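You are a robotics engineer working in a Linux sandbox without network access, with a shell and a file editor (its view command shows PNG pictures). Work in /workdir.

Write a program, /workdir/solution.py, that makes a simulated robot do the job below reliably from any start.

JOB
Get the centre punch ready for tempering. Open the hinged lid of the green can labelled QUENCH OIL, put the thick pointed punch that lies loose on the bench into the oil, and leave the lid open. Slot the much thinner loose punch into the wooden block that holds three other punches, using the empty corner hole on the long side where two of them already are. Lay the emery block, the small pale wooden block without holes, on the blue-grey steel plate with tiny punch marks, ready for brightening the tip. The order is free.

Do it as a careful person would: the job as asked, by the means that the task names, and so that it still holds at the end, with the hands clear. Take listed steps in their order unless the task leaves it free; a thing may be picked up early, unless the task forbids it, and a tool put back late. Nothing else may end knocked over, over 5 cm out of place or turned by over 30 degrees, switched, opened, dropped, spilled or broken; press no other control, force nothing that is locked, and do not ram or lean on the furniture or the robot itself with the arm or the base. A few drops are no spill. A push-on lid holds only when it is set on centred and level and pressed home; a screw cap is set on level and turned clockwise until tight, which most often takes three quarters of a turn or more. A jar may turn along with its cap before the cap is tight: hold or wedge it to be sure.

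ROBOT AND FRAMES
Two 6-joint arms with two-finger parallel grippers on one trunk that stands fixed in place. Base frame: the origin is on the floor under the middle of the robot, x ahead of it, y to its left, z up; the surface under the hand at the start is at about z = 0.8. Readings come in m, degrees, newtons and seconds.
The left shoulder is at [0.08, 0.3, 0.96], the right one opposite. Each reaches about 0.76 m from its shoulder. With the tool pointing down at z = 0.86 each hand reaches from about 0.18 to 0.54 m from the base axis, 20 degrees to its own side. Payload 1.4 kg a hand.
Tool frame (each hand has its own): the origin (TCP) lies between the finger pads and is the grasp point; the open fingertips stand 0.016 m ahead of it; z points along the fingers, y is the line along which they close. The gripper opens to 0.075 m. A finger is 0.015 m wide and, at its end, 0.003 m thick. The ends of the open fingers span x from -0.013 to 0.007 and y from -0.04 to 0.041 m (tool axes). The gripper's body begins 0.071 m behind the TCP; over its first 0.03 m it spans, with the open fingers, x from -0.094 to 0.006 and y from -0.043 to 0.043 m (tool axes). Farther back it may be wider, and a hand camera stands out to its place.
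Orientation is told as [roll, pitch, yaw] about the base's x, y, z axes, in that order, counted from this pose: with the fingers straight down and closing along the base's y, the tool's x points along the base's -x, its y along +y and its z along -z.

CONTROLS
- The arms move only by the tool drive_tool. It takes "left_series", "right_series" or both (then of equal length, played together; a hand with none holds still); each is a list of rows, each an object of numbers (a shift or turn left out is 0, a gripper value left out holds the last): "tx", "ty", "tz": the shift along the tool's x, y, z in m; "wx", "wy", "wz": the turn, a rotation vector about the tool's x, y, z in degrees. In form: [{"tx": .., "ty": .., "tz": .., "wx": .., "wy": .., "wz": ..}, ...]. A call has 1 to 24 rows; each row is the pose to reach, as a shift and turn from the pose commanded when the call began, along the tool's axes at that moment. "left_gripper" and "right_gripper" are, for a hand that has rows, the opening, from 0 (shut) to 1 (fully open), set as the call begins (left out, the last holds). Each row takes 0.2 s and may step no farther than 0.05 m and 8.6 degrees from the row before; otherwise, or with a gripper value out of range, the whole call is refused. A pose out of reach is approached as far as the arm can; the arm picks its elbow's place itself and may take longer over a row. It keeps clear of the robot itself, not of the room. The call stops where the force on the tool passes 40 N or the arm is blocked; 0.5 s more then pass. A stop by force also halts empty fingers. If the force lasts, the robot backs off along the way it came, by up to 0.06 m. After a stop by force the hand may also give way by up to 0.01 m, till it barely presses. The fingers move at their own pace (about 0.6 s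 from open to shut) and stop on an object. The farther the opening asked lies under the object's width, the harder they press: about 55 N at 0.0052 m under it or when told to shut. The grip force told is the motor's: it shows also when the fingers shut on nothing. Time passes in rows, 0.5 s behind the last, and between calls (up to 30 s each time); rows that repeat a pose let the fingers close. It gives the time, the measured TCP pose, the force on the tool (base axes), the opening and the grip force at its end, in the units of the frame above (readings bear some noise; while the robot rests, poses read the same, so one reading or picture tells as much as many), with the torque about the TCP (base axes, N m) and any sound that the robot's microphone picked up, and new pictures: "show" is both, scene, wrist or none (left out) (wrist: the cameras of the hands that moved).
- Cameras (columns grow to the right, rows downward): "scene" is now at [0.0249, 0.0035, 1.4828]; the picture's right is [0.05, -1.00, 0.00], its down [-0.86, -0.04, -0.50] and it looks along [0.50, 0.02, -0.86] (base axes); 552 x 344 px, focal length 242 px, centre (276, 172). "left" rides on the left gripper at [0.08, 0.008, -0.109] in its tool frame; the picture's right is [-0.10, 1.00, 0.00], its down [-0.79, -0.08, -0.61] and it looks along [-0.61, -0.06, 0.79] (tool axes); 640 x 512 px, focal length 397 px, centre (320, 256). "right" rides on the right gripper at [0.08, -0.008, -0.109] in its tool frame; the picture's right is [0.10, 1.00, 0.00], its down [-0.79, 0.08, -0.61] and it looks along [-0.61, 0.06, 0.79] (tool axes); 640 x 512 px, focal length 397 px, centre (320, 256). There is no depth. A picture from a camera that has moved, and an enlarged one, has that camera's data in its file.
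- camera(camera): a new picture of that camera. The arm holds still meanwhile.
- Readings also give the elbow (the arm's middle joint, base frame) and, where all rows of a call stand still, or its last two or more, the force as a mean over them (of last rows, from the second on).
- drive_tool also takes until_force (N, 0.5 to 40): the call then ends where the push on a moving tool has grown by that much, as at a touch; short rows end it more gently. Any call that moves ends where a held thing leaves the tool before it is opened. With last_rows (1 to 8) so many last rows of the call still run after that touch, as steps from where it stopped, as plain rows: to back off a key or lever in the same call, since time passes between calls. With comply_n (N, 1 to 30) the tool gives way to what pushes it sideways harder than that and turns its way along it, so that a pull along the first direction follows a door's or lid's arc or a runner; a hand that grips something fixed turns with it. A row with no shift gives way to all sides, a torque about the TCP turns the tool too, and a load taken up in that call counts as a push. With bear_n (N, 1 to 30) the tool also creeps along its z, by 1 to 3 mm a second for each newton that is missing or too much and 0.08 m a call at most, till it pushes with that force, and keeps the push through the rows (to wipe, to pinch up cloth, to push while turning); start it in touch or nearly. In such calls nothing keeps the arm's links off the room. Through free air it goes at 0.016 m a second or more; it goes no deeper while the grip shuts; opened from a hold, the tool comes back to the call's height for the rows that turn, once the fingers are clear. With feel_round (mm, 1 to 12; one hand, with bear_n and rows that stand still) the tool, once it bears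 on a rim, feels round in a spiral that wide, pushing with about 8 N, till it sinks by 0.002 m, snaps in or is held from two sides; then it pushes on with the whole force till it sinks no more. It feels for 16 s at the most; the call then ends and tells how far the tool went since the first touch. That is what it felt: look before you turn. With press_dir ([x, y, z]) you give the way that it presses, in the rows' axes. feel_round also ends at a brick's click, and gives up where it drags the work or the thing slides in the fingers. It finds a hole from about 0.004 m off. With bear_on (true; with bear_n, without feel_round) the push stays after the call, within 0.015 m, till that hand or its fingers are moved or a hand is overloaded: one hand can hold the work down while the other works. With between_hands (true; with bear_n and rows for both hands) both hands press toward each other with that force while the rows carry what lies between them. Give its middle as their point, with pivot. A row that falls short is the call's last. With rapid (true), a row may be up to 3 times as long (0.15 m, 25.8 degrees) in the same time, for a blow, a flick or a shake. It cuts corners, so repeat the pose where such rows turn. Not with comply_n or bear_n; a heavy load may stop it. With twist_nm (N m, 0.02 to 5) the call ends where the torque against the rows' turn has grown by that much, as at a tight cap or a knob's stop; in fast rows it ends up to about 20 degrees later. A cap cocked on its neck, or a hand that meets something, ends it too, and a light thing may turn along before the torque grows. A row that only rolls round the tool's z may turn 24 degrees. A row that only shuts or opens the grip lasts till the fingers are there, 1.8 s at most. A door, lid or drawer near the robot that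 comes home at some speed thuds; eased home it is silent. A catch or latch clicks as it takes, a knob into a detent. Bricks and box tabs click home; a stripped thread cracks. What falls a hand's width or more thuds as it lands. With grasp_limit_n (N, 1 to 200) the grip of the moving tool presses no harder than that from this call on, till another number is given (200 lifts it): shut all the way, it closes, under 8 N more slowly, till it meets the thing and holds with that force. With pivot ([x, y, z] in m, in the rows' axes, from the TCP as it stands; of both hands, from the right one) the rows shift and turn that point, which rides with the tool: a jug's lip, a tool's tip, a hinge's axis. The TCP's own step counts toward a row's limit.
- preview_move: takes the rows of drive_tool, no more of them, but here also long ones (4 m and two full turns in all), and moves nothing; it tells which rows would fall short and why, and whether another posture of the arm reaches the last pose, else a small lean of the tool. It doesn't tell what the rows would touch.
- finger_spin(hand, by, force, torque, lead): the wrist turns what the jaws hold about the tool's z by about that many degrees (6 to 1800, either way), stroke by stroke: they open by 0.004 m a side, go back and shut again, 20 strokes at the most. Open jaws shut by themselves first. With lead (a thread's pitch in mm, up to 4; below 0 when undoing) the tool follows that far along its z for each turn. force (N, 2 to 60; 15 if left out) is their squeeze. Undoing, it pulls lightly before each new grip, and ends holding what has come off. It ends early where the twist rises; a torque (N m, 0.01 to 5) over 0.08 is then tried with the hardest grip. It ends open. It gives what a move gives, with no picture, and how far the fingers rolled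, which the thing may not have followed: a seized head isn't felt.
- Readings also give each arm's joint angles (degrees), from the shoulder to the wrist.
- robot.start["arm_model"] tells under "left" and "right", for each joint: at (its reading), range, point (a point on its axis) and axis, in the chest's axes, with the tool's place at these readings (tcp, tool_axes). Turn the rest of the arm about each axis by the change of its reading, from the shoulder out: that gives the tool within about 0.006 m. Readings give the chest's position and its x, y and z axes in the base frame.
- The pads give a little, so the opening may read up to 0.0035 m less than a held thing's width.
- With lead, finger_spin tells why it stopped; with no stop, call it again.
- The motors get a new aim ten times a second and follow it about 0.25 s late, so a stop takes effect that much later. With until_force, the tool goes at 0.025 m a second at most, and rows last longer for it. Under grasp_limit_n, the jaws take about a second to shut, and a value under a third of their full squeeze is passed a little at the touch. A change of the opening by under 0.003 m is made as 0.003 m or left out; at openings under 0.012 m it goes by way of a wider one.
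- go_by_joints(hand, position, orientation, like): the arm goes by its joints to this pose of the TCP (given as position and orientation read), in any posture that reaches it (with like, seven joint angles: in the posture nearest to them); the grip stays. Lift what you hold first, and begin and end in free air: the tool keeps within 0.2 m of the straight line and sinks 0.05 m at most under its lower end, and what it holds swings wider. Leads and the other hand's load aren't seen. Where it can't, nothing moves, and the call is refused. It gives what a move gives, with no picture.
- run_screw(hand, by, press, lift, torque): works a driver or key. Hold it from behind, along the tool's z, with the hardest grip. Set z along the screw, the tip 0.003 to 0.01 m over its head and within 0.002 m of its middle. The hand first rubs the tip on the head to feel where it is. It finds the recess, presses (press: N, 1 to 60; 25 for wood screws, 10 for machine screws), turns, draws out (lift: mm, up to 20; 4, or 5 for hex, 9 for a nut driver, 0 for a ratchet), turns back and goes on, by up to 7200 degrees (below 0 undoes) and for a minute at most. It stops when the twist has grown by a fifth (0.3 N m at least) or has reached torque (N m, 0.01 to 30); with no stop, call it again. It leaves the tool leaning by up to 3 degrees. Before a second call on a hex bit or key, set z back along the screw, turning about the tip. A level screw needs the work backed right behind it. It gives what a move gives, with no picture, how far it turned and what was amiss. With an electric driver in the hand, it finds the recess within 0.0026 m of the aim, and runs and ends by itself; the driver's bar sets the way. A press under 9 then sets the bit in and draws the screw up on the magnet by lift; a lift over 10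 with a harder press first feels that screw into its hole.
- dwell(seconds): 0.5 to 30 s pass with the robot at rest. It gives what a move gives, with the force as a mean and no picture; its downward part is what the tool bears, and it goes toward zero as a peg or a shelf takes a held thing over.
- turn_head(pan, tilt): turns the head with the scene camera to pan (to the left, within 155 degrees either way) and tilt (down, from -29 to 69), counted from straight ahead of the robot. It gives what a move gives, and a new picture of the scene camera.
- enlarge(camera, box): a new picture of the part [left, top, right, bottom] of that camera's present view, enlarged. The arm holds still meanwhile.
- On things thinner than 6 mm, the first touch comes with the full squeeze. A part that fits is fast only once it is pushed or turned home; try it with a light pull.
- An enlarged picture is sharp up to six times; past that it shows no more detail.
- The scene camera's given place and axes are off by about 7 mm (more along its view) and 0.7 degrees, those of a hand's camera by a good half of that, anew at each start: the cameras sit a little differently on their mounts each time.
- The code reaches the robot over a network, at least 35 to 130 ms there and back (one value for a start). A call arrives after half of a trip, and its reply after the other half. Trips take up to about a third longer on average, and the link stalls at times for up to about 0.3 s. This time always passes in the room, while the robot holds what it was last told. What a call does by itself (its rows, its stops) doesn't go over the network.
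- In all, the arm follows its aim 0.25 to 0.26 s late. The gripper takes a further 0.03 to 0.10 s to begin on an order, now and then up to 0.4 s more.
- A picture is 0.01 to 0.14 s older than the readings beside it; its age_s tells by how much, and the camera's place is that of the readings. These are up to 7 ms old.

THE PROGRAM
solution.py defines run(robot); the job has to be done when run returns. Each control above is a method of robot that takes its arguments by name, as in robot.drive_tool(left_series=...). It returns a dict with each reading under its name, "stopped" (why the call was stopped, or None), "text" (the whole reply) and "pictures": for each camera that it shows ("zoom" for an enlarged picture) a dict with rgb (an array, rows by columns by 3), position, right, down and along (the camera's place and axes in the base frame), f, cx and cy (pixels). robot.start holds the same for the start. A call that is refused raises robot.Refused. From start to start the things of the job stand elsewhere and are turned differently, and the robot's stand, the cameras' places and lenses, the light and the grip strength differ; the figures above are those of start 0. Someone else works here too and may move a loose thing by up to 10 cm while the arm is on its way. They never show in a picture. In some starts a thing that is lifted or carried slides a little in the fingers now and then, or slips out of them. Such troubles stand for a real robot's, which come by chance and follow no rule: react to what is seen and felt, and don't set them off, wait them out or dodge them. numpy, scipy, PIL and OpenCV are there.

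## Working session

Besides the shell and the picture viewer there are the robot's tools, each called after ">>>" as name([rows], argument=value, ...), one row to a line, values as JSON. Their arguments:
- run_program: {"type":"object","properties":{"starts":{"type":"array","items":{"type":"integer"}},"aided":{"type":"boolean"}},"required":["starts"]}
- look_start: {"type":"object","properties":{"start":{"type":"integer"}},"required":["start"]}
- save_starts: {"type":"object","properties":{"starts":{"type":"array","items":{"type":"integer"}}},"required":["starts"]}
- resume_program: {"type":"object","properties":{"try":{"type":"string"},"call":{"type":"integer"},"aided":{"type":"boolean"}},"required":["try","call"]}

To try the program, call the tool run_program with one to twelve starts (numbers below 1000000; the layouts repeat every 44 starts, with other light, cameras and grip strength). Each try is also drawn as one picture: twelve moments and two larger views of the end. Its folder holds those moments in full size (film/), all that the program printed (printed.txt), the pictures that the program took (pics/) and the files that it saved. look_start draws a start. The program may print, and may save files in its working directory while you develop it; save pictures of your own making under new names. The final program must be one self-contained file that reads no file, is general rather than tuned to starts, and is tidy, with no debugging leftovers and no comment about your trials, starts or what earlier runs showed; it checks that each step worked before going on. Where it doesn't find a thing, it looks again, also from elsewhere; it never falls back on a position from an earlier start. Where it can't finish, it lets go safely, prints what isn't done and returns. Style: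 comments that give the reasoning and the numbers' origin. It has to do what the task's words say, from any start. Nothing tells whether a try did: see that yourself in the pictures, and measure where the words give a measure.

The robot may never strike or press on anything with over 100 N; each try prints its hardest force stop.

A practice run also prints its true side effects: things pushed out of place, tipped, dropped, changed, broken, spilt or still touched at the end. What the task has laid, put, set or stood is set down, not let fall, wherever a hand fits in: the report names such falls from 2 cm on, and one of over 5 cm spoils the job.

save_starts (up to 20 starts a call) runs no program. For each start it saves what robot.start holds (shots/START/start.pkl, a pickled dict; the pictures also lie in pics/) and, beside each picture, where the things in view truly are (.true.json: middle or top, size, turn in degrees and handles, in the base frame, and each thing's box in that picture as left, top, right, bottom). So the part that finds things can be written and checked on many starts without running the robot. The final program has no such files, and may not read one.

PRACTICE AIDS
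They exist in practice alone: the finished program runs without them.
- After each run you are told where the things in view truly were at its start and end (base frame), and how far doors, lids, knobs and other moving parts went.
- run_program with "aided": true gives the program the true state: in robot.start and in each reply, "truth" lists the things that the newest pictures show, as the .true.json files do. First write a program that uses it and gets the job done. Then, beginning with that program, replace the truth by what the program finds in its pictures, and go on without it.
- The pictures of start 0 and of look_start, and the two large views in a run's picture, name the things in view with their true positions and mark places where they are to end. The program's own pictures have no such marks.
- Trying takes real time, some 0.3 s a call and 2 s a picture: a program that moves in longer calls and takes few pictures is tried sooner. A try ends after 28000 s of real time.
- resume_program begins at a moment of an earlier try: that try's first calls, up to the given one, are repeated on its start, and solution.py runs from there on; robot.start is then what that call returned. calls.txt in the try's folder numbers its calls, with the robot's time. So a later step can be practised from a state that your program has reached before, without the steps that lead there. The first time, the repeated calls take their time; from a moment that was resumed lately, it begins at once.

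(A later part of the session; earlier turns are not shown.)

```bash
cd /workdir; sed -n 1,520p solution.py
```

```text
"""Get the centre punch ready for tempering.

The head camera maps the bench and finds the things by their outlines. The
hand cameras are located on that map by the bench's texture, which calibrates
the arms. Every grasp is planned together with its set-down, against a model
of the arm and of what stands on the bench, and every step is checked by a
fresh look before the next begins. Lengths are in metres, angles in radians.
"""
import itertools
from dataclasses import dataclass, replace

import cv2
import numpy as np
from scipy.optimize import least_squares
from scipy.spatial.transform import Rotation

DEG = np.pi / 180
UP = np.array([0.0, 0.0, 1.0])
HANDS = ("left", "right")
SIDE = {"left": 1.0, "right": -1.0}

# Sizes of the things, measured in enlarged pictures.
BENCH_Z, WORK_DEPTH = 0.8, 0.445          # behind this depth stands the tall gear
CAN_RADIUS, CAN_FOOT, CAN_FLOOR_Z, CAN_RIM_Z = 0.052, 0.12, 0.806, 0.98
LID_RADIUS, LID_Z = 0.055, 0.986
HINGE_OUT, HINGE_Z = 0.059, 0.984       # the hinge pin, from the can's axis
KNOB_OUT, KNOB_Z = 0.030, 1.010         # the knob's head, opposite the hinge
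KNOB_RADIUS, KNOB_HALF_HEIGHT = 0.011, 0.006
LID_STOP = 105 * DEG                    # the lid rests here, leaning back
RACK = (0.135, 0.09, 0.06)              # the wooden block with six holes
HOLE_PITCH, HOLE_RADIUS, HOLE_FLOOR_Z = 0.042, 0.014, 0.812
# The holes, with the one to be filled first: two punches stand in line with it, one beside the far one.
EMPTY_HOLES = HOLE_PITCH * np.array([(-1, 0.5), (-1, -0.5), (0, -0.5)])
FILLED_HOLES = HOLE_PITCH * np.array([(0, 0.5), (1, 0.5), (1, -0.5)])
STANDING_TOP_Z = (0.945, 0.965, 0.965)  # the tips of the punches in them
RACK_TOP_Z = BENCH_Z + RACK[2]
SIZE = {"thin": (0.120, 0.014, 0.014), "thick": (0.116, 0.022, 0.022),
        "emery": (0.110, 0.042, 0.023), "plate": (0.100, 0.070, 0.012),
        "rack": RACK}


class Trouble(Exception):
    """A step did not go as planned; the caller looks again and retries."""


# ---------------------------------------------------------------- kinematics

def turn(axis, angle):
    """Rotation matrices about a base axis (0, 1, 2), for any array of angles."""
    angle = np.asarray(angle, float)
    i, j = (axis + 1) % 3, (axis + 2) % 3
    m = np.zeros(angle.shape + (3, 3))
    m[..., axis, axis] = 1
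    m[..., i, i] = m[..., j, j] = np.cos(angle)
    m[..., j, i] = np.sin(angle)
    m[..., i, j] = -np.sin(angle)
    return m


def apply(rot, vector):
    return (rot @ np.asarray(vector, float)[..., None])[..., 0]


def flip(rot):
    return np.swapaxes(rot, -1, -2)


def norm(vector):
    return np.linalg.norm(vector, axis=-1)


def unit(vector):
    return vector / norm(vector)[..., None]


def heading(yaw):
    return turn(2, yaw)[..., 0]


def grid(*axes):
    """Every combination of the given values, as one flat array per axis."""
    return [a.ravel() for a in np.meshgrid(*axes, indexing="ij")]


TOOL_DOWN = np.diag([-1.0, 1.0, -1.0])

# Link lengths and joint ranges, read off robot.start["arm_model"]. Its third
# joint is a dummy and is left out. The ranges stop 8 degrees short of the
# straight elbow and 12 short of where the wrist's pitch and roll axes line up,
# since a small change of pose takes a large change of the joints there.
SHOULDER_OUT, UPPER_ARM, FOREARM, FOREARM_BEND, WRIST_LINK = 0.02, 0.264, 0.2522, 13.76 * DEG, 0.0739
WRIST_TO_TCP = np.array([0.044, 0.0, 0.1665])
Q_MIN = np.array([-148, -88, 22, -88, 12, -118]) * DEG
Q_MAX = np.array([173, 118, 175, 88, 168, 118]) * DEG
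MOST_INWARD = 60 * DEG      # swung farther in, the arm would near the trunk


class Chain:
    """An arm's geometry; `stance` shifts and tilts its base from the nominal place."""

    def __init__(self, hand, stance=(0,) * 6):
        self.side = SIDE[hand]
        self.base = np.array([0.06, 0.3 * self.side, 0.96]) + stance[:3]
        self.tilt = Rotation.from_rotvec(stance[3:]).as_matrix()

    def links(self, q):
        """Shoulder, elbow, wrist pitch and wrist centre points; wrist and tool axes."""
        plane = self.tilt @ turn(2, -self.side * q[..., 0])
        shoulder = self.base + SHOULDER_OUT * plane[..., 0]
        elbow = shoulder + UPPER_ARM * (plane @ turn(1, q[..., 1]))[..., 2]
        pitch = elbow + FOREARM * (plane @ turn(1, q[..., 1] + q[..., 2] - FOREARM_BEND))[..., 2]
        wrist_axes = plane @ turn(1, q[..., 1:4].sum(-1))
        centre = pitch + WRIST_LINK * wrist_axes[..., 2]
        rot = wrist_axes @ turn(0, -self.side * (q[..., 4] - np.pi / 2)) @ turn(2, -self.side * q[..., 5])
        return shoulder, elbow, pitch, centre, wrist_axes, rot

    def forward(self, q):
        *_, centre, _, rot = self.links(q)
        return centre + apply(rot, WRIST_TO_TCP), rot

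    def inverse(self, pos, rot):
        """Joint angles for tool poses; out of reach the elbow comes out straight."""
        centre = (pos - apply(rot, WRIST_TO_TCP) - self.base) @ self.tilt
        azimuth = np.arctan2(centre[..., 1], centre[..., 0])
        local = turn(2, -azimuth) @ self.tilt.T @ rot
        swing = np.arcsin(np.clip(-local[..., 1, 2], -1, 1))
        pitch = np.arctan2(local[..., 0, 2], local[..., 2, 2]) % (2 * np.pi)
        roll = np.arctan2(local[..., 1, 0], local[..., 1, 1])
        out = norm(centre[..., :2]) - SHOULDER_OUT - WRIST_LINK * np.sin(pitch)
        up = centre[..., 2] - WRIST_LINK * np.cos(pitch)
        bend = np.arccos(np.clip((out**2 + up**2 - UPPER_ARM**2 - FOREARM**2) / (2 * UPPER_ARM * FOREARM), -1, 1))
        lift = np.arctan2(out, up) - np.arctan2(FOREARM * np.sin(bend), UPPER_ARM + FOREARM * np.cos(bend))
        elbow = bend + FOREARM_BEND
        return np.stack([-self.side * azimuth, lift, elbow, pitch - lift - elbow,
                         np.pi / 2 - self.side * swing, -self.side * roll], -1)

    def levers(self, q, point):
        """How far a point of the tool rises for a radian of each joint."""
        def height(angles):
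            pos, rot = self.forward(angles)
            return (pos + apply(rot, point))[..., 2]
        return (height(q[..., None, :] + 1e-4 * np.eye(6)) - height(q)[..., None]) / 1e-4

    def moments(self, q):
        """For each joint, the lever of the weight that it holds up, in the hand's weights."""
        shoulder, elbow, pitch, centre, wrist_axes, rot = self.links(q)
        out = heading(-self.side * q[..., 0])
        wrist = ((centre + 0.04 * rot[..., 2] - pitch) * out).sum(-1)
        fore = wrist + 1.6 * ((pitch - elbow) * out).sum(-1)
        upper = fore + 2.8 * ((elbow - shoulder) * out).sum(-1)
        swing = 0.07 * self.side * (np.cross(rot[..., 2], UP) * wrist_axes[..., 0]).sum(-1)
        return np.stack([0 * wrist, upper, fore, wrist, swing, 0 * wrist], -1)


def tool_axes(yaw, pitch, lean=0.0):
    """The tool, pitched forward from pointing down, leant sideways and yawed."""
    return turn(2, yaw) @ turn(0, lean) @ turn(1, -np.asarray(pitch)) @ TOOL_DOWN


# ------------------------------------------------------ shapes and clearance

@dataclass
class Thing:
    """A thing on the bench. Its x axis runs along its length: toward the tip
    for a punch, from the hinge to the knob for the can, and for the rack away
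    from the end with the hole to be filled. `detail` is the lid's angle for
    the can and the side (1 or -1, along y) of that hole for the rack. The bench
    is told by the middle of its front edge and half the width that is in use.
    `lift` is how high over the bench a thing rests."""
    kind: str
    x: float
    y: float
    yaw: float
    detail: float = 0.0
    lift: float = 0.0

    @property
    def axes(self):
        return turn(2, self.yaw)

    @property
    def centre(self):
        return self.at(0, 0, BENCH_Z + self.lift + (SIZE[self.kind][2] / 2 if self.kind in SIZE else 0))

    def at(self, along, across, z):
        return np.array([self.x, self.y, z]) + self.axes @ [along, across, 0]

    def apart(self, other):
        """How far its ends are from another pose's."""
        return max(norm(self.at(end, 0, 0) - other.at(end, 0, 0)) for end in (-0.05, 0.05))


def lid_frame(can, angle):
    """The hinge point and the lid's axes (x toward the knob, z its normal)."""
    return can.at(-HINGE_OUT, 0, HINGE_Z), can.axes @ turn(1, -np.asarray(angle))


LID_MIDDLE = np.array([HINGE_OUT, 0, LID_Z - HINGE_Z])
KNOB_MIDDLE = np.array([HINGE_OUT + KNOB_OUT, 0, KNOB_Z - HINGE_Z])


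def goal_hole(rack):
    return rack.at(*EMPTY_HOLES[0] * [1, rack.detail], RACK_TOP_Z)


def box(centre, axes, size):
    """The signed distance to a box, as a function of points."""
    def distance(points):
        d = abs((points - centre) @ axes) - np.asarray(size) / 2
        return norm(np.maximum(d, 0)) + np.minimum(d.max(-1), 0)
    return distance


def cylinder(centre, axis, radius, length):
    def distance(points):
        along = (points - centre) @ axis
        across = np.sqrt(np.maximum(((points - centre)**2).sum(-1) - along**2, 0)) - radius
        along = abs(along) - length / 2
        return (np.hypot(np.maximum(across, 0), np.maximum(along, 0))
                + np.minimum(np.maximum(across, along), 0))
    return distance


def post(foot, radius, top_z):
    return cylinder(np.array([foot[0], foot[1], (BENCH_Z + top_z) / 2]), UP, radius, top_z - BENCH_Z)


def lid_solid(can, angle, under=0.002, over=0.002):
    """The lid's plate; thickened on one side, it keeps fingers to the other."""
    hinge, axes = lid_frame(can, angle)
    return cylinder(hinge + axes @ (LID_MIDDLE + [0, 0, (over - under) / 2]), axes[:, 2], LID_RADIUS, over + under)


def knob_solid(can, angle):
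    hinge, axes = lid_frame(can, angle)
    return cylinder(hinge + axes @ (KNOB_MIDDLE - [0, 0, 0.009]), axes[:, 2], KNOB_RADIUS, 0.03)


def can_solids(can):
    return [post(can.centre, LID_RADIUS, CAN_RIM_Z + 0.002),
            box(can.centre, can.axes, (CAN_FOOT, CAN_FOOT, 0.012)),
            box(can.at(-HINGE_OUT, 0, HINGE_Z - 0.008), can.axes, (0.012, 0.032, 0.026))]


def standing_solids(rack):
    return [post(rack.at(x, y, 0), 0.011, top) for (x, y), top in zip(FILLED_HOLES * [1, rack.detail], STANDING_TOP_Z)]


def solids(thing):
    if thing.kind == "bench":
        # Forge, pot and grinder stand at the back; vice, tins and anvil to the sides.
        return [box(thing.at(WORK_DEPTH + 0.5, 0, 1.0), thing.axes, (1.0, 3.0, 0.6))] + [
            box(thing.at(0.3, side * (thing.detail + 0.5), BENCH_Z), thing.axes, (0.9, 1.0, 0.3)) for side in (1, -1)]
    if thing.kind == "can":
        return can_solids(thing) + [lid_solid(thing, thing.detail), knob_solid(thing, thing.detail)]
    if thing.kind == "slotted":     # the thin punch in its hole, leaning any way
        return [post(thing.centre, 0.035, HOLE_FLOOR_Z + SIZE["thin"][0])]
    whole = [box(thing.centre, thing.axes, SIZE[thing.kind])]
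    return whole + standing_solids(thing) if thing.kind == "rack" else whole


def obstacles(things, without=()):
    return [s for name, thing in things.items() if name not in without for s in solids(thing)]


# The hand in tool axes, measured in side views: a finger's outline as x, z and
# thickness there, then rail, motor, camera strut and camera as x, y, z, radius.
FINGER = np.array([
    (0.007, 0.016, 0.003), (-0.008, 0.016, 0.003), (0.007, 0, 0.005), (-0.022, 0, 0.005),
    (0.007, -0.02, 0.009), (-0.015, -0.02, 0.009), (-0.036, -0.016, 0.008), (-0.05, -0.031, 0.012),
    (0.007, -0.04, 0.015), (-0.022, -0.042, 0.016), (-0.069, -0.043, 0.016), (-0.094, -0.049, 0.02),
    (0.007, -0.062, 0.025), (-0.025, -0.062, 0.025), (-0.058, -0.062, 0.025), (-0.094, -0.066, 0.025)])
BODY = np.array([(x, y, -0.08, 0.013) for x in (-0.083, -0.057, -0.031, -0.005) for y in (-0.04, -0.013, 0.013, 0.04)]
                + [(-0.044, 0, z, 0.033) for z in (-0.11, -0.14, -0.17)] + [(-0.082, 0, -0.1, 0.018)]
                + [(x, 0.005, -0.127, 0.009) for x in (0.01, 0.035, 0.06)] + [(0.091, 0.009, -0.124, 0.02)])
FULL_GAP, FINGERTIP_Z = 0.075, 0.016


def finger_points(gap):
    x, z, thickness = FINGER.T
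    return np.concatenate([np.stack([x, side * (gap / 2 + t), z], -1)
                           for side in (1, -1) for t in (0 * thickness, thickness)])


# The robot refuses to go into this space round its trunk's beam and the arms' bases, as
# preview_move shows. It is widened by 0.007 m, as a command leads the hand by about that.
TRUNK = [box(np.array([0, 0, 0.7]), np.eye(3), (0.334, 0.892, 0.326)),
         post((0.06, 0.3), 0.06, 0.992), post((0.06, -0.3), 0.06, 0.992)]


def balls(chain, q, sharp):
    """Centres and radii of balls that make up the arm's outer end: the sharp
    points (in tool axes), the hand's body, the wrist's motor and the forearm."""
    _, elbow, pitch, centre, wrist_axes, rot = chain.links(q)
    on_hand = (np.concatenate([sharp, BODY[:, :3] * [1, chain.side, 1]]) + WRIST_TO_TCP) @ flip(rot)
    on_arm = [centre - 0.055 * wrist_axes[..., 0]] + [pitch + f * (elbow - pitch) for f in (0, 0.2, 0.4, 0.6)]
    return (np.concatenate([centre[..., None, :] + on_hand, np.stack(on_arm, -2)], -2),
            np.r_[np.zeros(len(sharp)), BODY[:, 3], [0.045] * len(on_arm)])


def clearance(arm, q, gap, shapes, load=None, tips_on_bench=False):
    """The least distance of arm, hand and load (points in tool axes) from the shapes, the
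    bench and the robot itself. `tips_on_bench` lets fingertips and load reach the bench."""
    fingers = finger_points(gap)
    sharp = fingers if load is None else np.concatenate([fingers, load])
    points, radii = balls(arm.chain, q, sharp)
    room = points[..., 2] - BENCH_Z
    if tips_on_bench:
        room[..., np.r_[np.flatnonzero(fingers[:, 2] > -0.01), len(fingers):len(sharp)]] = 1.0
    # The trunk is kept clear of both truly and by the robot's own reckoning.
    reckoned = balls(arm.nominal, q - arm.error(q), sharp)[0]
    for shape, at in itertools.chain(itertools.product(shapes, [points]), itertools.product(TRUNK, [points, reckoned])):
        room = np.minimum(room, shape(at))
    room = (room - radii).min(-1)
    # The hand's camera can also meet its own arm.
    camera = points[..., len(sharp) + len(BODY) - 1, :]
    shoulder, elbow, pitch = arm.chain.links(q)[:3]
    for a, b in ((shoulder, elbow), (elbow, pitch)):
        share = np.clip(((camera - a) * (b - a)).sum(-1) / ((b - a)**2).sum(-1), 0, 1)
        room = np.minimum(room, norm(camera - a - share[..., None] * (b - a)) - 0.07)
    return room


# -------------------------------------------------------------------- routes

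# How far the hand moves for one radian of each joint, roughly.
JOINT_LEVER = np.array([0.5, 0.55, 0.4, 0.25, 0.18, 0.13])


def between(a, b, step=0.012):
    """Joint poses on the line from a to b, both ends included."""
    return np.linspace(a, b, int(norm((b - a) * JOINT_LEVER) / step) + 2)


def route(start, goal, room, margin):
    """Joint waypoints from start to goal on which `room`, a function of the joints, keeps a margin.

    The straight line if it is free, else two random trees grown till they
    meet and then shortened. The margin tapers toward the ends, which may
    themselves lie close to something, and shrinks while no way is found.
    """
    ends = np.array([start, goal])
    at_ends = room(ends) - 0.003

    def free(a, b):
        q = between(a, b)
        need = (at_ends + 0.15 * norm((q[:, None] - ends) * JOINT_LEVER)).min(1)
        return (room(q) >= np.minimum(need, margin)).all()

    if free(start, goal):
        return ends
    rng = np.random.default_rng(0)
    # Detours go over things rather than round them: up at the shoulder and elbow.
    floor, ceiling = Q_MIN + 8 * DEG, np.minimum(Q_MAX - 8 * DEG, np.r_[MOST_INWARD, Q_MAX[1:]])
    low = np.maximum(ends.min(0) - np.array([12, 35, 30, 35, 25, 25]) * DEG, floor)
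    high = np.minimum(ends.max(0) + np.array([12, 5, 35, 35, 25, 25]) * DEG, ceiling)
    trees = [[[start]], [[goal]]]       # each node is kept as its path from the root

    def grow(tree, target, stride):
        path = min(tree, key=lambda p: norm((p[-1] - target) * JOINT_LEVER))
        distance = norm((target - path[-1]) * JOINT_LEVER)
        node = path[-1] + (target - path[-1]) * min(1.0, stride / max(distance, 1e-9))
        if not free(path[-1], node):
            return None
        tree.append(path + [node])
        return tree[-1]

    for attempt in range(1, 2400):
        if attempt % 400 == 0:
            margin *= 0.7
        near, far = trees[attempt % 2], trees[1 - attempt % 2]
        # Short steps from a known pose find the way out of a tight spot.
        nearby = near[rng.integers(len(near))][-1] + rng.normal(0, 0.025, 6) / JOINT_LEVER
        target = rng.uniform(low, high) if rng.random() < 0.6 else np.clip(nearby, floor, ceiling)
        branch = grow(near, target, rng.choice([0.04, 0.12, 0.3]))
        other = branch and grow(far, branch[-1], np.inf)
        if other:
            path = branch + other[-2::-1]
            path = path[::-1] if attempt % 2 else path
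            for _ in range(40):
                dense = np.concatenate([between(a, b, 0.03)[1:] for a, b in zip(path, path[1:])])
                owner = np.concatenate([[k] * (len(between(a, b, 0.03)) - 1)
                                        for k, (a, b) in enumerate(zip(path, path[1:]))])
                i, j = np.sort(rng.integers(len(dense), size=2))
                if owner[i] < owner[j] and free(dense[i], dense[j]):
                    path = path[:owner[i] + 1] + [dense[i], dense[j]] + path[owner[j] + 1:]
    raise Trouble("no free way for the arm")


# ------------------------------------------------------------------ the arms

# How far each joint gives per metre of lever under the centre punch, and the
# other things' weights as a share of its, from where the loaded arm comes to rest.
GIVE = np.array([0, 1.6, 2.0, 14.0, 8.0, 0]) * DEG
WEIGHT = {"thick": 1.0, "thin": 0.5, "emery": 0.25}


class Arm:
    """One arm. Plans are in true joint angles; the motors read a little
    differently, and friction makes each joint stop short of its command."""

    def __init__(self, robot, hand):
        self.robot, self.hand = robot, hand
        self.nominal = Chain(hand)      # the arm as the robot reckons it
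        self.chain = Chain(hand)        # and as it truly stands
        self.offset = np.zeros(6)       # true minus read joint angles
        self.sag = np.zeros(6)          # and the part of that which grows with load
        self.trim = np.zeros(6)         # and what the last look showed beyond both
        self.mount = np.zeros(6)        # how the camera sits off its nominal place
        self.drag = np.ones(6)          # the joints' friction, as a share of its usual size
        self.lead = np.zeros(6)         # which way each joint's command pulls, -1 to 1
        self.hold = None                # what the fingers carry, and how
        self.lens = View.of(robot.start["pictures"][hand])
        self.read(robot.start)
        self.aim = self.motor.copy()    # the joint angles last commanded

    def read(self, reply):
        # The pose is read more finely than the joints, so they are taken from it.
        rot = Rotation.from_euler("xyz", reply[f"{self.hand}_orientation"], degrees=True).as_matrix()
        self.motor = self.nominal.inverse(np.array(reply[f"{self.hand}_position"]), rot @ TOOL_DOWN)
        self.gap = reply[f"{self.hand}_finger_gap"]
        return reply

    def error(self, q):
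        return self.offset + self.trim + self.sag * self.nominal.moments(q)

    @property
    def q(self):
        return self.motor + self.error(self.motor)

    @property
    def pose(self):
        return self.chain.forward(self.q)

    def solve(self, pos, rot):
        """Joint angles for tool poses, and the least angle left to a joint's limit."""
        q = self.chain.inverse(pos, rot)
        motor = q - self.error(q)
        return q, np.minimum(np.minimum(motor - Q_MIN, Q_MAX - motor).min(-1), q[..., 2] - Q_MIN[2])

    def friction(self, q):
        """How far each joint trails its command in slow motion, as measured."""
        return self.drag * (np.array([0.26, 0.22, 0.15, 0.22, 0.27, 0.33])
                            + np.array([0, 0.4, 0.45, 0, 0, 0]) * abs(self.nominal.moments(q))) * DEG

    def droop(self, q):
        """How far each joint hangs below its command under the load."""
        return GIVE * WEIGHT[self.hold.kind] * self.nominal.levers(q, self.hold.centre) if self.holding() else 0.0

    def strides(self, path):
        """The steps' lengths. A row may turn 8.6 degrees for its 0.05 m, so a radian counts as 0.33 m."""
        pos, rot = self.nominal.forward(path)
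        return np.maximum(norm(np.diff(pos, axis=0)), 0.33 * Rotation.from_matrix(flip(rot[:-1]) @ rot[1:]).magnitude())

    def send(self, aims, **options):
        """Command these motor angles row by row; why it stopped, or None."""
        # Steps are split to stay under the 0.05 m and 8.6 degrees that a row may take.
        ends = np.concatenate([[self.aim], aims])
        splits = (self.strides(ends) / 0.045).astype(int) + 1
        aims = np.concatenate([np.linspace(a, b, n + 1)[1:] for a, b, n in zip(ends, ends[1:], splits)])
        for first in range(0, len(aims), 24):
            batch = aims[first:first + 24]
            origin, axes = self.nominal.forward(self.aim)
            pos, rot = self.nominal.forward(batch)
            rows = np.hstack([(pos - origin) @ axes, Rotation.from_matrix(axes.T @ rot).as_rotvec(degrees=True)])
            series = [dict(zip(("tx", "ty", "tz", "wx", "wy", "wz"), row)) for row in rows.tolist()]
            reply = self.read(self.robot.drive_tool(**{f"{self.hand}_series": series}, **options))
            self.aim = batch[-1]
            if reply["stopped"] or "out of reach" in reply["text"]:
                self.aim, self.lead = self.motor.copy(), np.zeros(6)
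                self.resync()
                return reply["stopped"] or "out of reach"
        return None

    def follow(self, path, speed=0.2, opening=None, **options):
        """Move along joint waypoints, easing in and out; why it stopped, or None."""
        path = np.concatenate([[self.motor], path - self.error(path)])
        path = np.concatenate([between(a, b, 0.004) for a, b in zip(path, path[1:])])
        length = np.r_[0, np.cumsum(self.strides(path) + 1e-9)]
        marks = [0.0]
        while marks[-1] < length[-1]:
            left = length[-1] - marks[-1]
            marks.append(marks[-1] + min(speed * 0.2, 0.004 + marks[-1], 0.0015 + 0.45 * left))
        rows = np.stack([np.interp(marks, length, column) for column in path.T], 1)
        # Lead each joint by its friction, in the direction it is going.
        aims = []
        for before, row in zip(rows, rows[1:]):
            self.lead = np.clip(self.lead + np.clip((row - before) / (0.1 * DEG), -1, 1), -1, 1)
            aims.append(row + self.lead * self.friction(row) + self.droop(row))
        if opening is not None:
            options[f"{self.hand}_gripper"] = opening / FULL_GAP
        stop = self.send(np.array(aims), **options)
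        return stop

    def learn_drag(self):
        """After a move through free air, what the joints trail by is their friction."""
        seen = self.drag * self.lead * (self.aim - self.motor) / self.friction(self.motor)
        self.drag = np.clip(self.drag + 0.2 * (abs(self.lead) == 1) * (seen - self.drag), 0.4, 2.2)

    def settle(self, q):
        """Take out what is left of a miss. A joint that turns back must first undo its lead.
        Breaking free, it runs on, so both are asked for only in part, as measured."""
        for _ in range(3):
            miss = q - self.q
            if norm(self.chain.forward(q)[0] - self.pose[0]) < 0.0015:
                return
            worth = abs(miss) * JOINT_LEVER > 0.0005
            lead = np.where(worth, np.sign(miss), self.lead)
            step = 0.7 * worth * miss + [0.6, 1, 0.9, 0.9, 0.7, 0.6] * (lead - self.lead) * self.friction(self.motor)
            self.lead = lead
            if self.send(self.aim + np.outer([0.4, 0.7, 0.9, 1, 1], np.clip(step, -3 * DEG, 3 * DEG))):
                return

    def line(self, pos, rot):
        """Joint waypoints that take the tool straight to a pose."""
        start, axes = self.pose
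        share = np.linspace(0, 1, int(norm(pos - start) / 0.01) + 2)[1:, None]
        swing = Rotation.from_matrix(axes.T @ rot).as_rotvec()
        q, slack = self.solve(start + share * (pos - start), axes @ Rotation.from_rotvec(share * swing).as_matrix())
```

```bash
cd /workdir; sed -n 520,1000p solution.py
```

```text
        q, slack = self.solve(start + share * (pos - start), axes @ Rotation.from_rotvec(share * swing).as_matrix())
        if slack.min() < -1.5 * DEG:
            raise Trouble(f"out of the {self.hand} arm's reach")
        return q

    def resync(self):
        """Rows count from the commanded pose, which a stop changes by an untold
        amount. Set it outright, such that the arm stays where it is."""
        aim = self.motor + self.droop(self.motor)
        pos, rot = self.nominal.forward(aim)
        try:
            self.read(self.robot.go_by_joints(
                hand=self.hand, position=pos.tolist(), like=np.insert(aim / DEG, 2, 0.0).tolist(),
                orientation=Rotation.from_matrix(rot @ TOOL_DOWN).as_euler("xyz", degrees=True).tolist()))
        except self.robot.Refused:
            return
        self.aim, self.lead = aim, np.zeros(6)

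    def grip(self, opening, force=200):
        """Set the fingers with the arm standing still."""
        self.send(np.array([self.aim]), grasp_limit_n=force, **{f"{self.hand}_gripper": opening / FULL_GAP})

    def holding(self):
        """Whether the shut fingers stand at the load's width; the pads give up to 0.0035 m."""
        return bool(self.hold) and -0.005 < self.gap - SIZE[self.hold.kind][1] < 0.003

    def look(self):
        """The hand camera's view, placed by the calibration."""
        view = View.of(self.robot.camera(camera=self.hand)["pictures"][self.hand])
        # The camera's given pose is the newest reading of the arm.
        at, axes = camera_mount(self.chain.side)
        rot = view.axes @ axes.T
        self.motor = self.nominal.inverse(view.position - rot @ at, rot)
        return self.placed(view)

    def placed(self, view):
        position, axes = camera_pose(self.chain, self.q, self.mount)
        return replace(view, position=position, axes=axes)

    def share_in_view(self, q, points):
        """The share of the points that the camera would see, above the gripper's body."""
        position, axes = camera_pose(self.chain, q, self.mount)
        pixels = replace(self.lens, position=position, axes=axes).project(points)
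        return ((pixels > 5) & (pixels < 2 * self.lens.centre * [1, 0.8])).all(-1).mean()

    def align(self, view, pixels, points):
        """Trim the joint angles so that the camera sees these points at these pixels."""
        def misfit(trim):
            self.trim = trim
            return np.r_[(self.placed(view).project(points) - pixels).ravel(), trim / (0.2 * DEG)]
        self.trim = least_squares(misfit, np.zeros(6), loss="soft_l1", x_scale=DEG).x


def camera_mount(side):
    """Place and axes of a hand's camera in tool axes, as robot.start gives them."""
    return (np.array([0.08, 0.0078 * side, -0.109]),
            turn(2, -174.41 * DEG * side) @ turn(1, 37.74 * DEG) @ turn(2, -90 * DEG))


def camera_pose(chain, q, mount):
    at, axes = camera_mount(chain.side)
    pos, rot = chain.forward(q)
    return pos + apply(rot, at + mount[:3]), rot @ axes @ Rotation.from_rotvec(mount[3:]).as_matrix()


# --------------------------------------------------------------------- views

@dataclass
class View:
    """A picture with its camera: `axes` has the columns right, down and along."""
    rgb: np.ndarray
    valid: np.ndarray
    position: np.ndarray
    axes: np.ndarray
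    f: float
    centre: np.ndarray

    @classmethod
    def of(cls, picture):
        axes = np.stack([picture["right"], picture["down"], picture["along"]], 1)
        rgb = np.asarray(picture["rgb"])
        # The given centre counts from the picture's corner, half a pixel before pixel 0.
        return cls(rgb, np.ones(rgb.shape[:2], bool), np.array(picture["position"], float),
                   Rotation.from_matrix(axes).as_matrix(), picture["f"],
                   np.array([picture["cx"], picture["cy"]]) - 0.5)

    def project(self, points):
        local = (points - self.position) @ self.axes
        return self.centre + self.f * local[..., :2] / np.maximum(local[..., 2:], 1e-3)

    def rays(self, pixels):
        flat = (np.asarray(pixels) - self.centre) / self.f
        return np.concatenate([flat, np.ones_like(flat[..., :1])], -1) @ self.axes.T

    def on_level(self, pixels, z):
        rays = self.rays(pixels)
        return self.position + rays * ((z - self.position[2]) / rays[..., 2:])

    def nudged(self, change):
        """The camera shifted and turned a little, in its own axes."""
        return replace(self, position=self.position + self.axes @ change[:3],
                       axes=self.axes @ Rotation.from_rotvec(change[3:6]).as_matrix())


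def stitch(tiles, whole):
    """Enlargements from one camera pose, as one large view exposed like the whole picture."""
    views = [View.of(tile) for tile in tiles]
    for v in views:
        spots = np.stack(grid(*(np.arange(8, n - 8, 8) for n in v.valid.shape[::-1])), 1)
        there = sample(whole.rgb, whole.project(whole.position + v.rays(spots)))
        gain = np.median((there + 1.0) / (sample(blur(v.rgb, 2), spots) + 1.0), 0)
        v.rgb = np.clip(v.rgb * gain, 0, 255).astype(np.uint8)
    first = views[0]
    size = np.array(first.rgb.shape[1::-1])
    low = np.min([-v.centre * first.f / v.f for v in views], 0)
    width, height = np.max([(size - v.centre) * first.f / v.f - low for v in views], 0).astype(int)
    rgb, valid = np.zeros((height, width, 3), np.uint8), np.zeros((height, width), bool)
    for v in views:
        scale = first.f / v.f
        shift = np.c_[scale * np.eye(2), -v.centre * scale - low]
        inside = cv2.warpAffine(np.full(v.valid.shape, 255, np.uint8), shift, (width, height)) == 255
        rgb[inside] = cv2.warpAffine(v.rgb, shift, (width, height), flags=cv2.INTER_CUBIC,
                                     borderMode=cv2.BORDER_REPLICATE)[inside]
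        valid |= inside
    return View(rgb, valid, first.position, first.axes, first.f, -low)


def sample(image, pixels):
    """The image at these pixels, interpolated; zero outside."""
    flat = np.clip(pixels, -10, 30000).astype(np.float32).reshape(-1, 2)
    padded = np.pad(flat, ((0, -len(flat) % 1024), (0, 0))).reshape(-1, 1024, 2)
    values = cv2.remap(image, padded, None, cv2.INTER_LINEAR).reshape((-1,) + image.shape[2:])
    return values[:len(flat)].reshape(pixels.shape[:-1] + image.shape[2:])


def blur(image, sigma):
    return cv2.GaussianBlur(image, (0, 0), sigma)


# The part of the bench that the arms can reach, as x and y ranges.
WORKSPACE = np.array([(0.2, 0.9), (-0.55, 0.7)])


class Plan:
    """A view redrawn as seen from straight above, true to scale at the level z.
    Rows run along the base's x, columns along its y."""

    def __init__(self, view, z, cell, area=WORKSPACE):
        self.cell, self.origin = cell, np.array(area)[:, 0]
        xs, ys = (np.arange(low, high, cell) for low, high in area)
        self.points = np.stack(np.broadcast_arrays(xs[:, None], ys[None, :], z), -1)
        self.pixels = view.project(self.points)
        # Smooth first where several pixels fall into one cell.
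        shrink = view.f * cell / max(norm(self.points.mean((0, 1)) - view.position), 0.1)
        rgb = view.rgb.astype(np.float32)
        self.rgb = sample(blur(rgb, 0.35 * shrink) if shrink > 1.5 else rgb, self.pixels)
        self.valid = sample(view.valid.astype(np.float32), self.pixels) > 0.99

    def texture(self):
        """The specks and blotches alone, free of lighting."""
        grey, weight = np.log(self.rgb.mean(-1) + 10), self.valid.astype(np.float32)
        fine, coarse = (blur(grey * weight, s) / (blur(weight, s) + 1e-6) for s in (1, 6))
        return np.clip(fine - coarse, -0.15, 0.15) * weight


def hide_fingers(view, pos, rot, gap):
    """Mark the hand itself, at the given tool pose, as not to be looked at."""
    mask = np.ones(view.valid.shape, np.uint8)
    rail = BODY[:16, :3] + [0.013, 0, 0.013]
    for part in np.split(finger_points(gap), 2) + [rail * [1, 2.5, 1]]:
        outline = cv2.convexHull(view.project(pos + part @ rot.T).astype(np.int32))
        cv2.fillConvexPoly(mask, outline, 0)
        cv2.polylines(mask, [outline], True, 0, 31)
    return replace(view, valid=view.valid & (mask > 0))


def bench_matches(view, chart, searches):
    """Pixels of a hand's picture and the spots on the chart that they show.

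    Patches of bench are compared from above. Each search is a range and a
    patch radius in cells, and begins from the camera pose that the last found.
    """
    change, reference = np.zeros(6), chart.texture()
    area = np.stack([chart.origin, chart.origin + (np.array(reference.shape) - 0.5) * chart.cell], 1)
    for reach, radius in searches:
        moved = view.nudged(change)
        plan = Plan(moved, BENCH_Z, chart.cell, area)
        # Far away the view is too flat to match.
        plan.valid &= norm(plan.points - moved.position) < min(0.55, 3.3 * (moved.position[2] - BENCH_Z))
        texture = plan.texture()
        whole = cv2.erode((plan.valid & chart.valid).astype(np.uint8), np.ones((2 * radius + 1,) * 2, np.uint8))
        border = reach + radius
        spots = np.argwhere(whole[border:-border:radius, border:-border:radius]) * radius + border
        pixels, points = [], []
        for i, j in spots[::len(spots) // 300 + 1]:
            score = cv2.matchTemplate(reference[i - border:i + border + 1, j - border:j + border + 1],
                                      texture[i - radius:i + radius + 1, j - radius:j + radius + 1],
                                      cv2.TM_CCOEFF_NORMED)
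            _, best, _, (b, a) = cv2.minMaxLoc(score)
            if best > 0.45 and 0 < min(a, b) and max(a, b) < 2 * reach:
                fine = [(low - high) / (2 * (low + high - 2 * best) - 1e-9) for low, high in
                        ((score[a - 1, b], score[a + 1, b]), (score[a, b - 1], score[a, b + 1]))]
                pixels.append(plan.pixels[i, j])
                points.append(plan.points[i, j] + chart.cell * np.array([a + fine[0] - reach, b + fine[1] - reach, 0]))
        if len(points) < 12:
            return None
        pixels, points = np.array(pixels), np.array(points)
        _, agree = cv2.findHomography(pixels, points[:, :2] * 1000, cv2.RANSAC, 1.5)
        if agree is None or agree.sum() < 12:
            return None
        pixels, points = pixels[agree.ravel() > 0], points[agree.ravel() > 0]
        change = least_squares(lambda c: np.r_[(view.nudged(c).project(points) - pixels).ravel(),
                                               c[:3] / 0.01, c[3:] / 0.1], change, loss="soft_l1").x
    miss = norm(view.nudged(change).project(points) - pixels)
    good = miss < 2.0
    return (pixels[good], points[good], change) if good.sum() >= 12 and np.median(miss) < 1.0 else None


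# --------------------------------------------------------------- calibration

@dataclass
class Sighting:
    """Spots of bench in a hand's picture (as tangents from the camera's axis)
    and in the head camera's chart (as pixels), with the motor angles."""
    hand: str
    motor: np.ndarray
    tangents: np.ndarray
    chart_pixels: np.ndarray


# An arm's errors, as usual value and spread: its camera's mount (as stated),
# its base's stance, the joints' offsets and their sag under load (as measured).
ARM_ERRORS = np.array([
    [0] * 6 + [0, 0, 0, 0, -0.9 * DEG, 0] + [0] * 6 + [0, 0.4 * DEG, 1.8 * DEG, 1.6 * DEG, 4 * DEG, 0],
    [0.003] * 3 + [0.3 * DEG] * 3 + [0.004, 0.004, 0.003, 0.4 * DEG, 0.4 * DEG, 0]
    + [4 * DEG] * 6 + [0, 0.4 * DEG, 0.6 * DEG, 1.2 * DEG, 3 * DEG, 0]])
HEAD_SPREAD = np.array([0.006] * 3 + [0.6 * DEG] * 3)
# Beyond these a sighting may be off by this much in each joint, and a spot by 0.7 px.
STRAY, SPOT_SPREAD = 0.1 * DEG, 0.7 / 397


def calibrate(chart, arms, sightings):
    """Fit the arms' errors to the sightings, and return the head camera's.
    Each unknown is counted in its own spread, which makes it its own misfit."""
    groups = {}
    for hand in HANDS:
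        own = [s for s in sightings if s.hand == hand]
        if own:
            motor = np.array([s.motor for s in own])
            groups[hand] = (motor, Chain(hand).moments(motor), np.array([s.tangents for s in own]),
                            np.array([s.chart_pixels for s in own]))
    cuts = np.cumsum([6] + [24 + 6 * len(group[0]) for group in groups.values()])

    def per_arm(x):
        for hand, part in zip(groups, np.split(x, cuts)[1:]):
            mount, stance, offset, sag = np.split(ARM_ERRORS[0] + ARM_ERRORS[1] * part[:24], 4)
            yield hand, mount, Chain(hand, stance), offset, sag, STRAY * part[24:].reshape(-1, 6)

    def misfit(x):
        head, out = chart.nudged(HEAD_SPREAD * x[:6]), [x]
        for hand, mount, chain, offset, sag, stray in per_arm(x):
            motor, moments, tangents, chart_pixels = groups[hand]
            position, axes = camera_pose(chain, motor + offset + sag * moments + stray, mount)
            local = (head.on_level(chart_pixels, BENCH_Z) - position[:, None]) @ axes
            out.append((local[..., :2] / local[..., 2:] - tangents).ravel() / SPOT_SPREAD)
        return np.concatenate(out)

    # First plainly, then so that a false sighting cannot pull the rest along.
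    x = least_squares(misfit, np.zeros(cuts[-1]), max_nfev=8).x
    x = least_squares(misfit, x, loss="cauchy", f_scale=3, max_nfev=8).x
    for hand, *errors, _ in per_arm(x):
        arm = arms[hand]
        arm.mount, arm.chain, arm.offset, arm.sag = errors
    return HEAD_SPREAD * x[:6]


def viewpoints(arm, shapes, room, centre, spread, seed):
    """Poses, `room` clear of everything, from which the hand's camera looks
    down on the bench within `spread` (x, y) of `centre`."""
    rng = np.random.default_rng(seed)
    n = 4000
    rot = tool_axes(rng.uniform(-2.3, 2.3, n), rng.uniform(-0.5, 1.3, n), rng.uniform(-0.5, 0.5, n))
    # The fingers hide the picture's lower part; the free part's middle is 19 degrees off the tool's z.
    gaze = apply(rot, [-0.33, 0, 0.94])
    spot = np.c_[centre[:2] + spread * rng.uniform(-1, 1, (n, 2)), np.full(n, BENCH_Z)]
    pos = spot - rng.uniform(0.22, 0.45, (n, 1)) * gaze - apply(rot, [0.08, 0, -0.109])
    q, slack = arm.solve(pos, rot)
    # The arm keeps to its own side of the trunk.
    q = q[(slack > 8 * DEG) & (gaze[:, 2] < -0.55) & (q[:, 0] < 50 * DEG) & (q[:, 2] < 135 * DEG)]
    return q[clearance(arm, q, FULL_GAP, shapes) > room]


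def tour(start, poses, count):
    """So many of the poses, as unlike as may be, in a short order."""
    chosen = [start]
    for _ in range(min(count, len(poses))):
        chosen.append(poses[norm(poses[:, None] - chosen).min(1).argmax()])
    ordered = [chosen.pop(0)]
    while chosen:
        ordered.append(chosen.pop(int(np.argmin(norm((np.array(chosen) - ordered[-1]) * JOINT_LEVER)))))
    return ordered[1:]


def lookout(arms, spot, things, used):
    """The arm and pose with the best free view of a spot, away from the camera places used."""
    shapes, options = obstacles(things), []
    tall = [shape for thing in things.values() if thing.kind in ("can", "rack") for shape in solids(thing)]
    targets = spot + ring(0.04, 0.005)[::3]
    for arm in arms:
        q = viewpoints(arm, shapes, 0.03, spot, 0.0, len(used))[:400]
        eye = camera_pose(arm.chain, q, arm.mount)[0]
        lines = targets[:, None] + np.linspace(0.05, 1, 16)[:, None] * (eye[:, None, None] - targets[:, None])
        blocked = np.min([shape(lines).min(-1) for shape in tall], 0) < 0
        cost = 4 * blocked.mean(1) + 2 * norm(eye - spot) - unit(eye - spot)[:, 2] + norm((q - arm.q) * JOINT_LEVER)
        for place in used:
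            cost += 2 * ramp(norm(eye - place), 0.15, 0.0)
        options += [(c, arm, pose) for c, pose in zip(cost, q)]
    if not options:
        raise Trouble("no hand can look there")
    return min(options, key=lambda option: option[0])[1:]


# ------------------------------------------------------------ finding things

def work_area(bench, kind):
    """Where a thing may lie, as x and y ranges. The plate lies farthest back."""
    return np.array([(bench.x + 0.004, bench.x + WORK_DEPTH + (0.06 if kind == "plate" else 0.0)),
                     (bench.y - bench.detail, bench.y + bench.detail)])


def front_edge(view):
    """The x at which the bench's even brightness ends toward the robot."""
    plan = Plan(view, BENCH_Z, 0.002, [(0.15, 0.55), (-0.3, 0.4)])
    profile = np.median(np.log(plan.rgb.mean(-1) + 6), 1)
    off = np.flatnonzero(abs(profile - np.median(profile[-50:])) > 0.3)
    return plan.points[off[-1] if len(off) else 0, 0, 0]


def hull(view, corners):
    """Indices of the points that make up a convex piece's outline, and their pixels."""
    pixels = np.clip(view.project(corners), -5000, 5000)
    order = cv2.convexHull(pixels.astype(np.float32), returnPoints=False).ravel()
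    return order, pixels[order]


def covered(view, pieces, margin=0.003):
    """The view with these convex pieces, and a margin round them, masked out."""
    mask = np.ones(view.valid.shape, np.uint8)
    for corners in pieces:
        if ((corners - view.position) @ view.axes[:, 2]).max() > 0.02:
            polygon = hull(view, corners)[1].astype(np.int32)
            cv2.fillConvexPoly(mask, polygon, 0)
            cv2.polylines(mask, [polygon], True, 0, int(2 * margin * view.f / norm(corners[0] - view.position)) + 1)
    return replace(view, valid=view.valid & (mask > 0))


def toned(view, bench):
    """The view as lightness, warmth (red over blue) and greenness, each as the
    log of its ratio to the bare bench, which takes out exposure and colour cast."""
    mix = np.array([[1 / 3, 1, -0.5], [1 / 3, 0, 1], [1 / 3, -1, -0.5]], np.float32)
    tones = blur(np.log(view.rgb.astype(np.float32) + 6) @ mix, 0.6)
    rows, columns = grid(*(np.arange(0, n, 8) for n in view.valid.shape))
    pixels = np.c_[columns, rows]
    depth = view.on_level(pixels, BENCH_Z)[:, 0] - bench.x
    bare = view.valid[rows, columns] & (view.rays(pixels)[:, 2] < -0.3) & (depth > 0.01) & (depth < WORK_DEPTH)
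    return replace(view, rgb=tones - np.median(tones[rows, columns][bare if bare.sum() > 50 else ...], 0))


def ramp(value, zero, one):
    return np.clip((value - zero) / (one - zero), 0, 1)


def likeness(kind, tones):
    """How well tones suit a kind of thing, from 0 to 1. Measured against the bench,
    wood has warmth 0.5 and greenness 0.07; the plate warmth -0.2; the can's
    paint greenness 0.06 to 0.11; the punches' steel warmth -0.1 to -0.25."""
    light, warm, green = np.moveaxis(tones, -1, 0)
    if kind in ("emery", "rack"):
        return ramp(warm, 0.2, 0.38) * ramp(green, 0.01, 0.045)
    if kind == "plate":
        return ramp(warm, 0.02, -0.26) * ramp(green, 0.04, 0.02) * ramp(light, -0.6, -0.35)
    if kind == "can":
        return ramp(green, 0.02, 0.055) * ramp(warm, 0.12, 0.02)
    return ramp(warm, 0.04, -0.22) * ramp(green, 0.06, 0.03)


def ring(radius, z, x=0.0, y=0.0):
    return radius * heading(np.arange(0, 360, 15) * DEG) + [x, y, z]


def corners_of(size, levels=(-0.5, 0.5)):
    return np.stack(grid([-0.5, 0.5], [-0.5, 0.5], levels), 1) * size


# The punches' radius along their length, from the head: the dark shank, then the bright tip.
SHANK = {"thin": [(-0.06, 0.0036), (-0.028, 0.007), (0.014, 0.007)],
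         "thick": [(-0.058, 0.006), (-0.026, 0.011), (0.022, 0.011)]}
TIP = {"thin": [(0.06, 0.0018)], "thick": [(0.043, 0.0075), (0.052, 0.0045), (0.058, 0.001)]}
POLISHED_FROM = 0.03    # beyond this the steel mirrors the room, whatever its colour


def pieces(kind, detail=0.0):
    """A thing's convex pieces about its centre, upper ones first, each with how its
    outline counts: any edge, an edge with the bluer side inside, or only as a cover for later pieces."""
    if kind in SHANK:
        shank, tip = (np.concatenate([ring(r, x)[:, ::-1] for x, r in part[kind]]) for part in (SHANK, TIP))
        return [("steel", np.concatenate([shank, tip]))]
    if kind == "can":
        hinge, axes = lid_frame(Thing(kind, 0, 0, 0), detail)
        knob, lid = (hinge + (middle + np.concatenate([ring(r, h), ring(r, -h)])) @ axes.T for middle, r, h in
                     ((KNOB_MIDDLE, KNOB_RADIUS, KNOB_HALF_HEIGHT), (LID_MIDDLE, LID_RADIUS, 0.002)))
        wall = np.concatenate([ring(CAN_RADIUS, z) for z in (CAN_FLOOR_Z, CAN_RIM_Z)])
        foot = corners_of([CAN_FOOT, CAN_FOOT, 1], [BENCH_Z, CAN_FLOOR_Z])
        return [("edge", piece - BENCH_Z * UP) for piece in (knob, lid, wall, foot)]
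    size = np.array(SIZE[kind]) - (0 if kind == "plate" else 0.0015)    # the wooden blocks' edges are eased
    block = [("edge", corners_of(size, [0.5])), ("edge", corners_of(size))]
    if kind != "rack":
        return block
    top = RACK[2] / 2
    standing = [("cover", np.concatenate([ring(0.013, top, x, y), ring(0.02, top + 0.1, x, y)]))
                for x, y in FILLED_HOLES * [1, detail]]
    return standing + [("edge", ring(HOLE_RADIUS, top, x, y)) for x, y in EMPTY_HOLES * [1, detail]] + block


def placed(thing):
    """The thing's pieces where it stands."""
    if thing.kind in SIZE or thing.kind == "can":
        return [thing.centre + corners @ thing.axes.T for _, corners in pieces(thing.kind, thing.detail)]
    return []


def outline(view, model, centre, axes, spacing=0.003):
    """Points along a model's visible outline, their outward normals in the picture,
    and whether the inside is to be the bluer."""
    points, normals, steel, covers = [], [], [], []
    for role, corners in model:
        corners = centre + corners @ axes.T
        order, pixels = hull(view, corners)
        sides = np.roll(pixels, -1, 0) - pixels
        outward = unit(sides[:, ::-1] * [1, -1] + 1e-9)
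        outward *= np.sign(((pixels - pixels.mean(0)) * outward).sum())
        if role != "cover":
            length = np.r_[0, np.cumsum(norm(sides))]
            marks = np.arange(0, length[-1], spacing * view.f / norm(centre - view.position))
            along = np.stack([np.interp(marks, length, column) for column in corners[np.r_[order, order[0]]].T], 1)
            free = np.ones(len(marks), bool)
            for polygon, faces in covers:
                free &= ((view.project(along)[:, None] - polygon) * faces).sum(-1).max(-1) > 0.5
            points.append(along[free])
            normals.append(outward[np.searchsorted(length, marks[free], "right") - 1])
            steel.append((role == "steel") & ((along[free] - centre) @ axes[:, 0] < POLISHED_FROM))
        covers.append((pixels, outward))
    return np.concatenate(points), np.concatenate(normals), np.concatenate(steel)


# The support that an outline has by chance on the bare bench.
CHANCE = 0.2


def fit(view, model, centre, axes, freedoms, reach):
    """Move a model by up to about `reach` till its outline lies on the toned view's edges.
    Each freedom is a shift and a turn that move it by about a metre. Returns its
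    centre and axes, the edges' support (0 to 1) and the share of it in view."""
    trials = np.stack(grid(*[np.arange(-2, 3)] * len(freedoms)), 1)
    valid = cv2.erode(view.valid.astype(np.uint8), np.ones((3, 3), np.uint8), borderValue=0)
    for step in np.geomspace(reach / 3, 0.0003, int(np.log(reach / 0.0009) / np.log(1.6)) + 2):
        points, normals, steel = outline(view, model, centre, axes, max(0.003, 1.5 * step))
        pixels = view.project(points)
        if not (abs(pixels - view.centre) < 2 * view.f).all(-1).any():     # far to the side, or behind the camera
            return centre, axes, 0.0, 0.0
        moves = step * (freedoms[:, None, :3] + np.cross(freedoms[:, None, 3:], points - centre))
        pixels = pixels + np.tensordot(trials, view.project(points + moves) - pixels, 1)
        across = normals * max(1.3, 0.7 * step * view.f / norm(centre - view.position))
        jump = sample(view.rgb, pixels + across) - sample(view.rgb, pixels - across)
        # Warmth and greenness vary less than lightness does, so their steps weigh more.
        bluer_inside = np.maximum(3 * jump[..., 1] + 0.5 * abs(jump[..., 0]), 0)
        jump = np.where(steel, bluer_inside, np.sqrt(jump**2 @ np.float32([1, 1.7, 6])))
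        seen = sample(valid, pixels) > 0
        support = np.where(seen, jump / (jump + 0.2), CHANCE)
        best = (support.mean(1) - 1e-4 * norm(trials)).argmax()
        change = step * trials[best] @ freedoms
```

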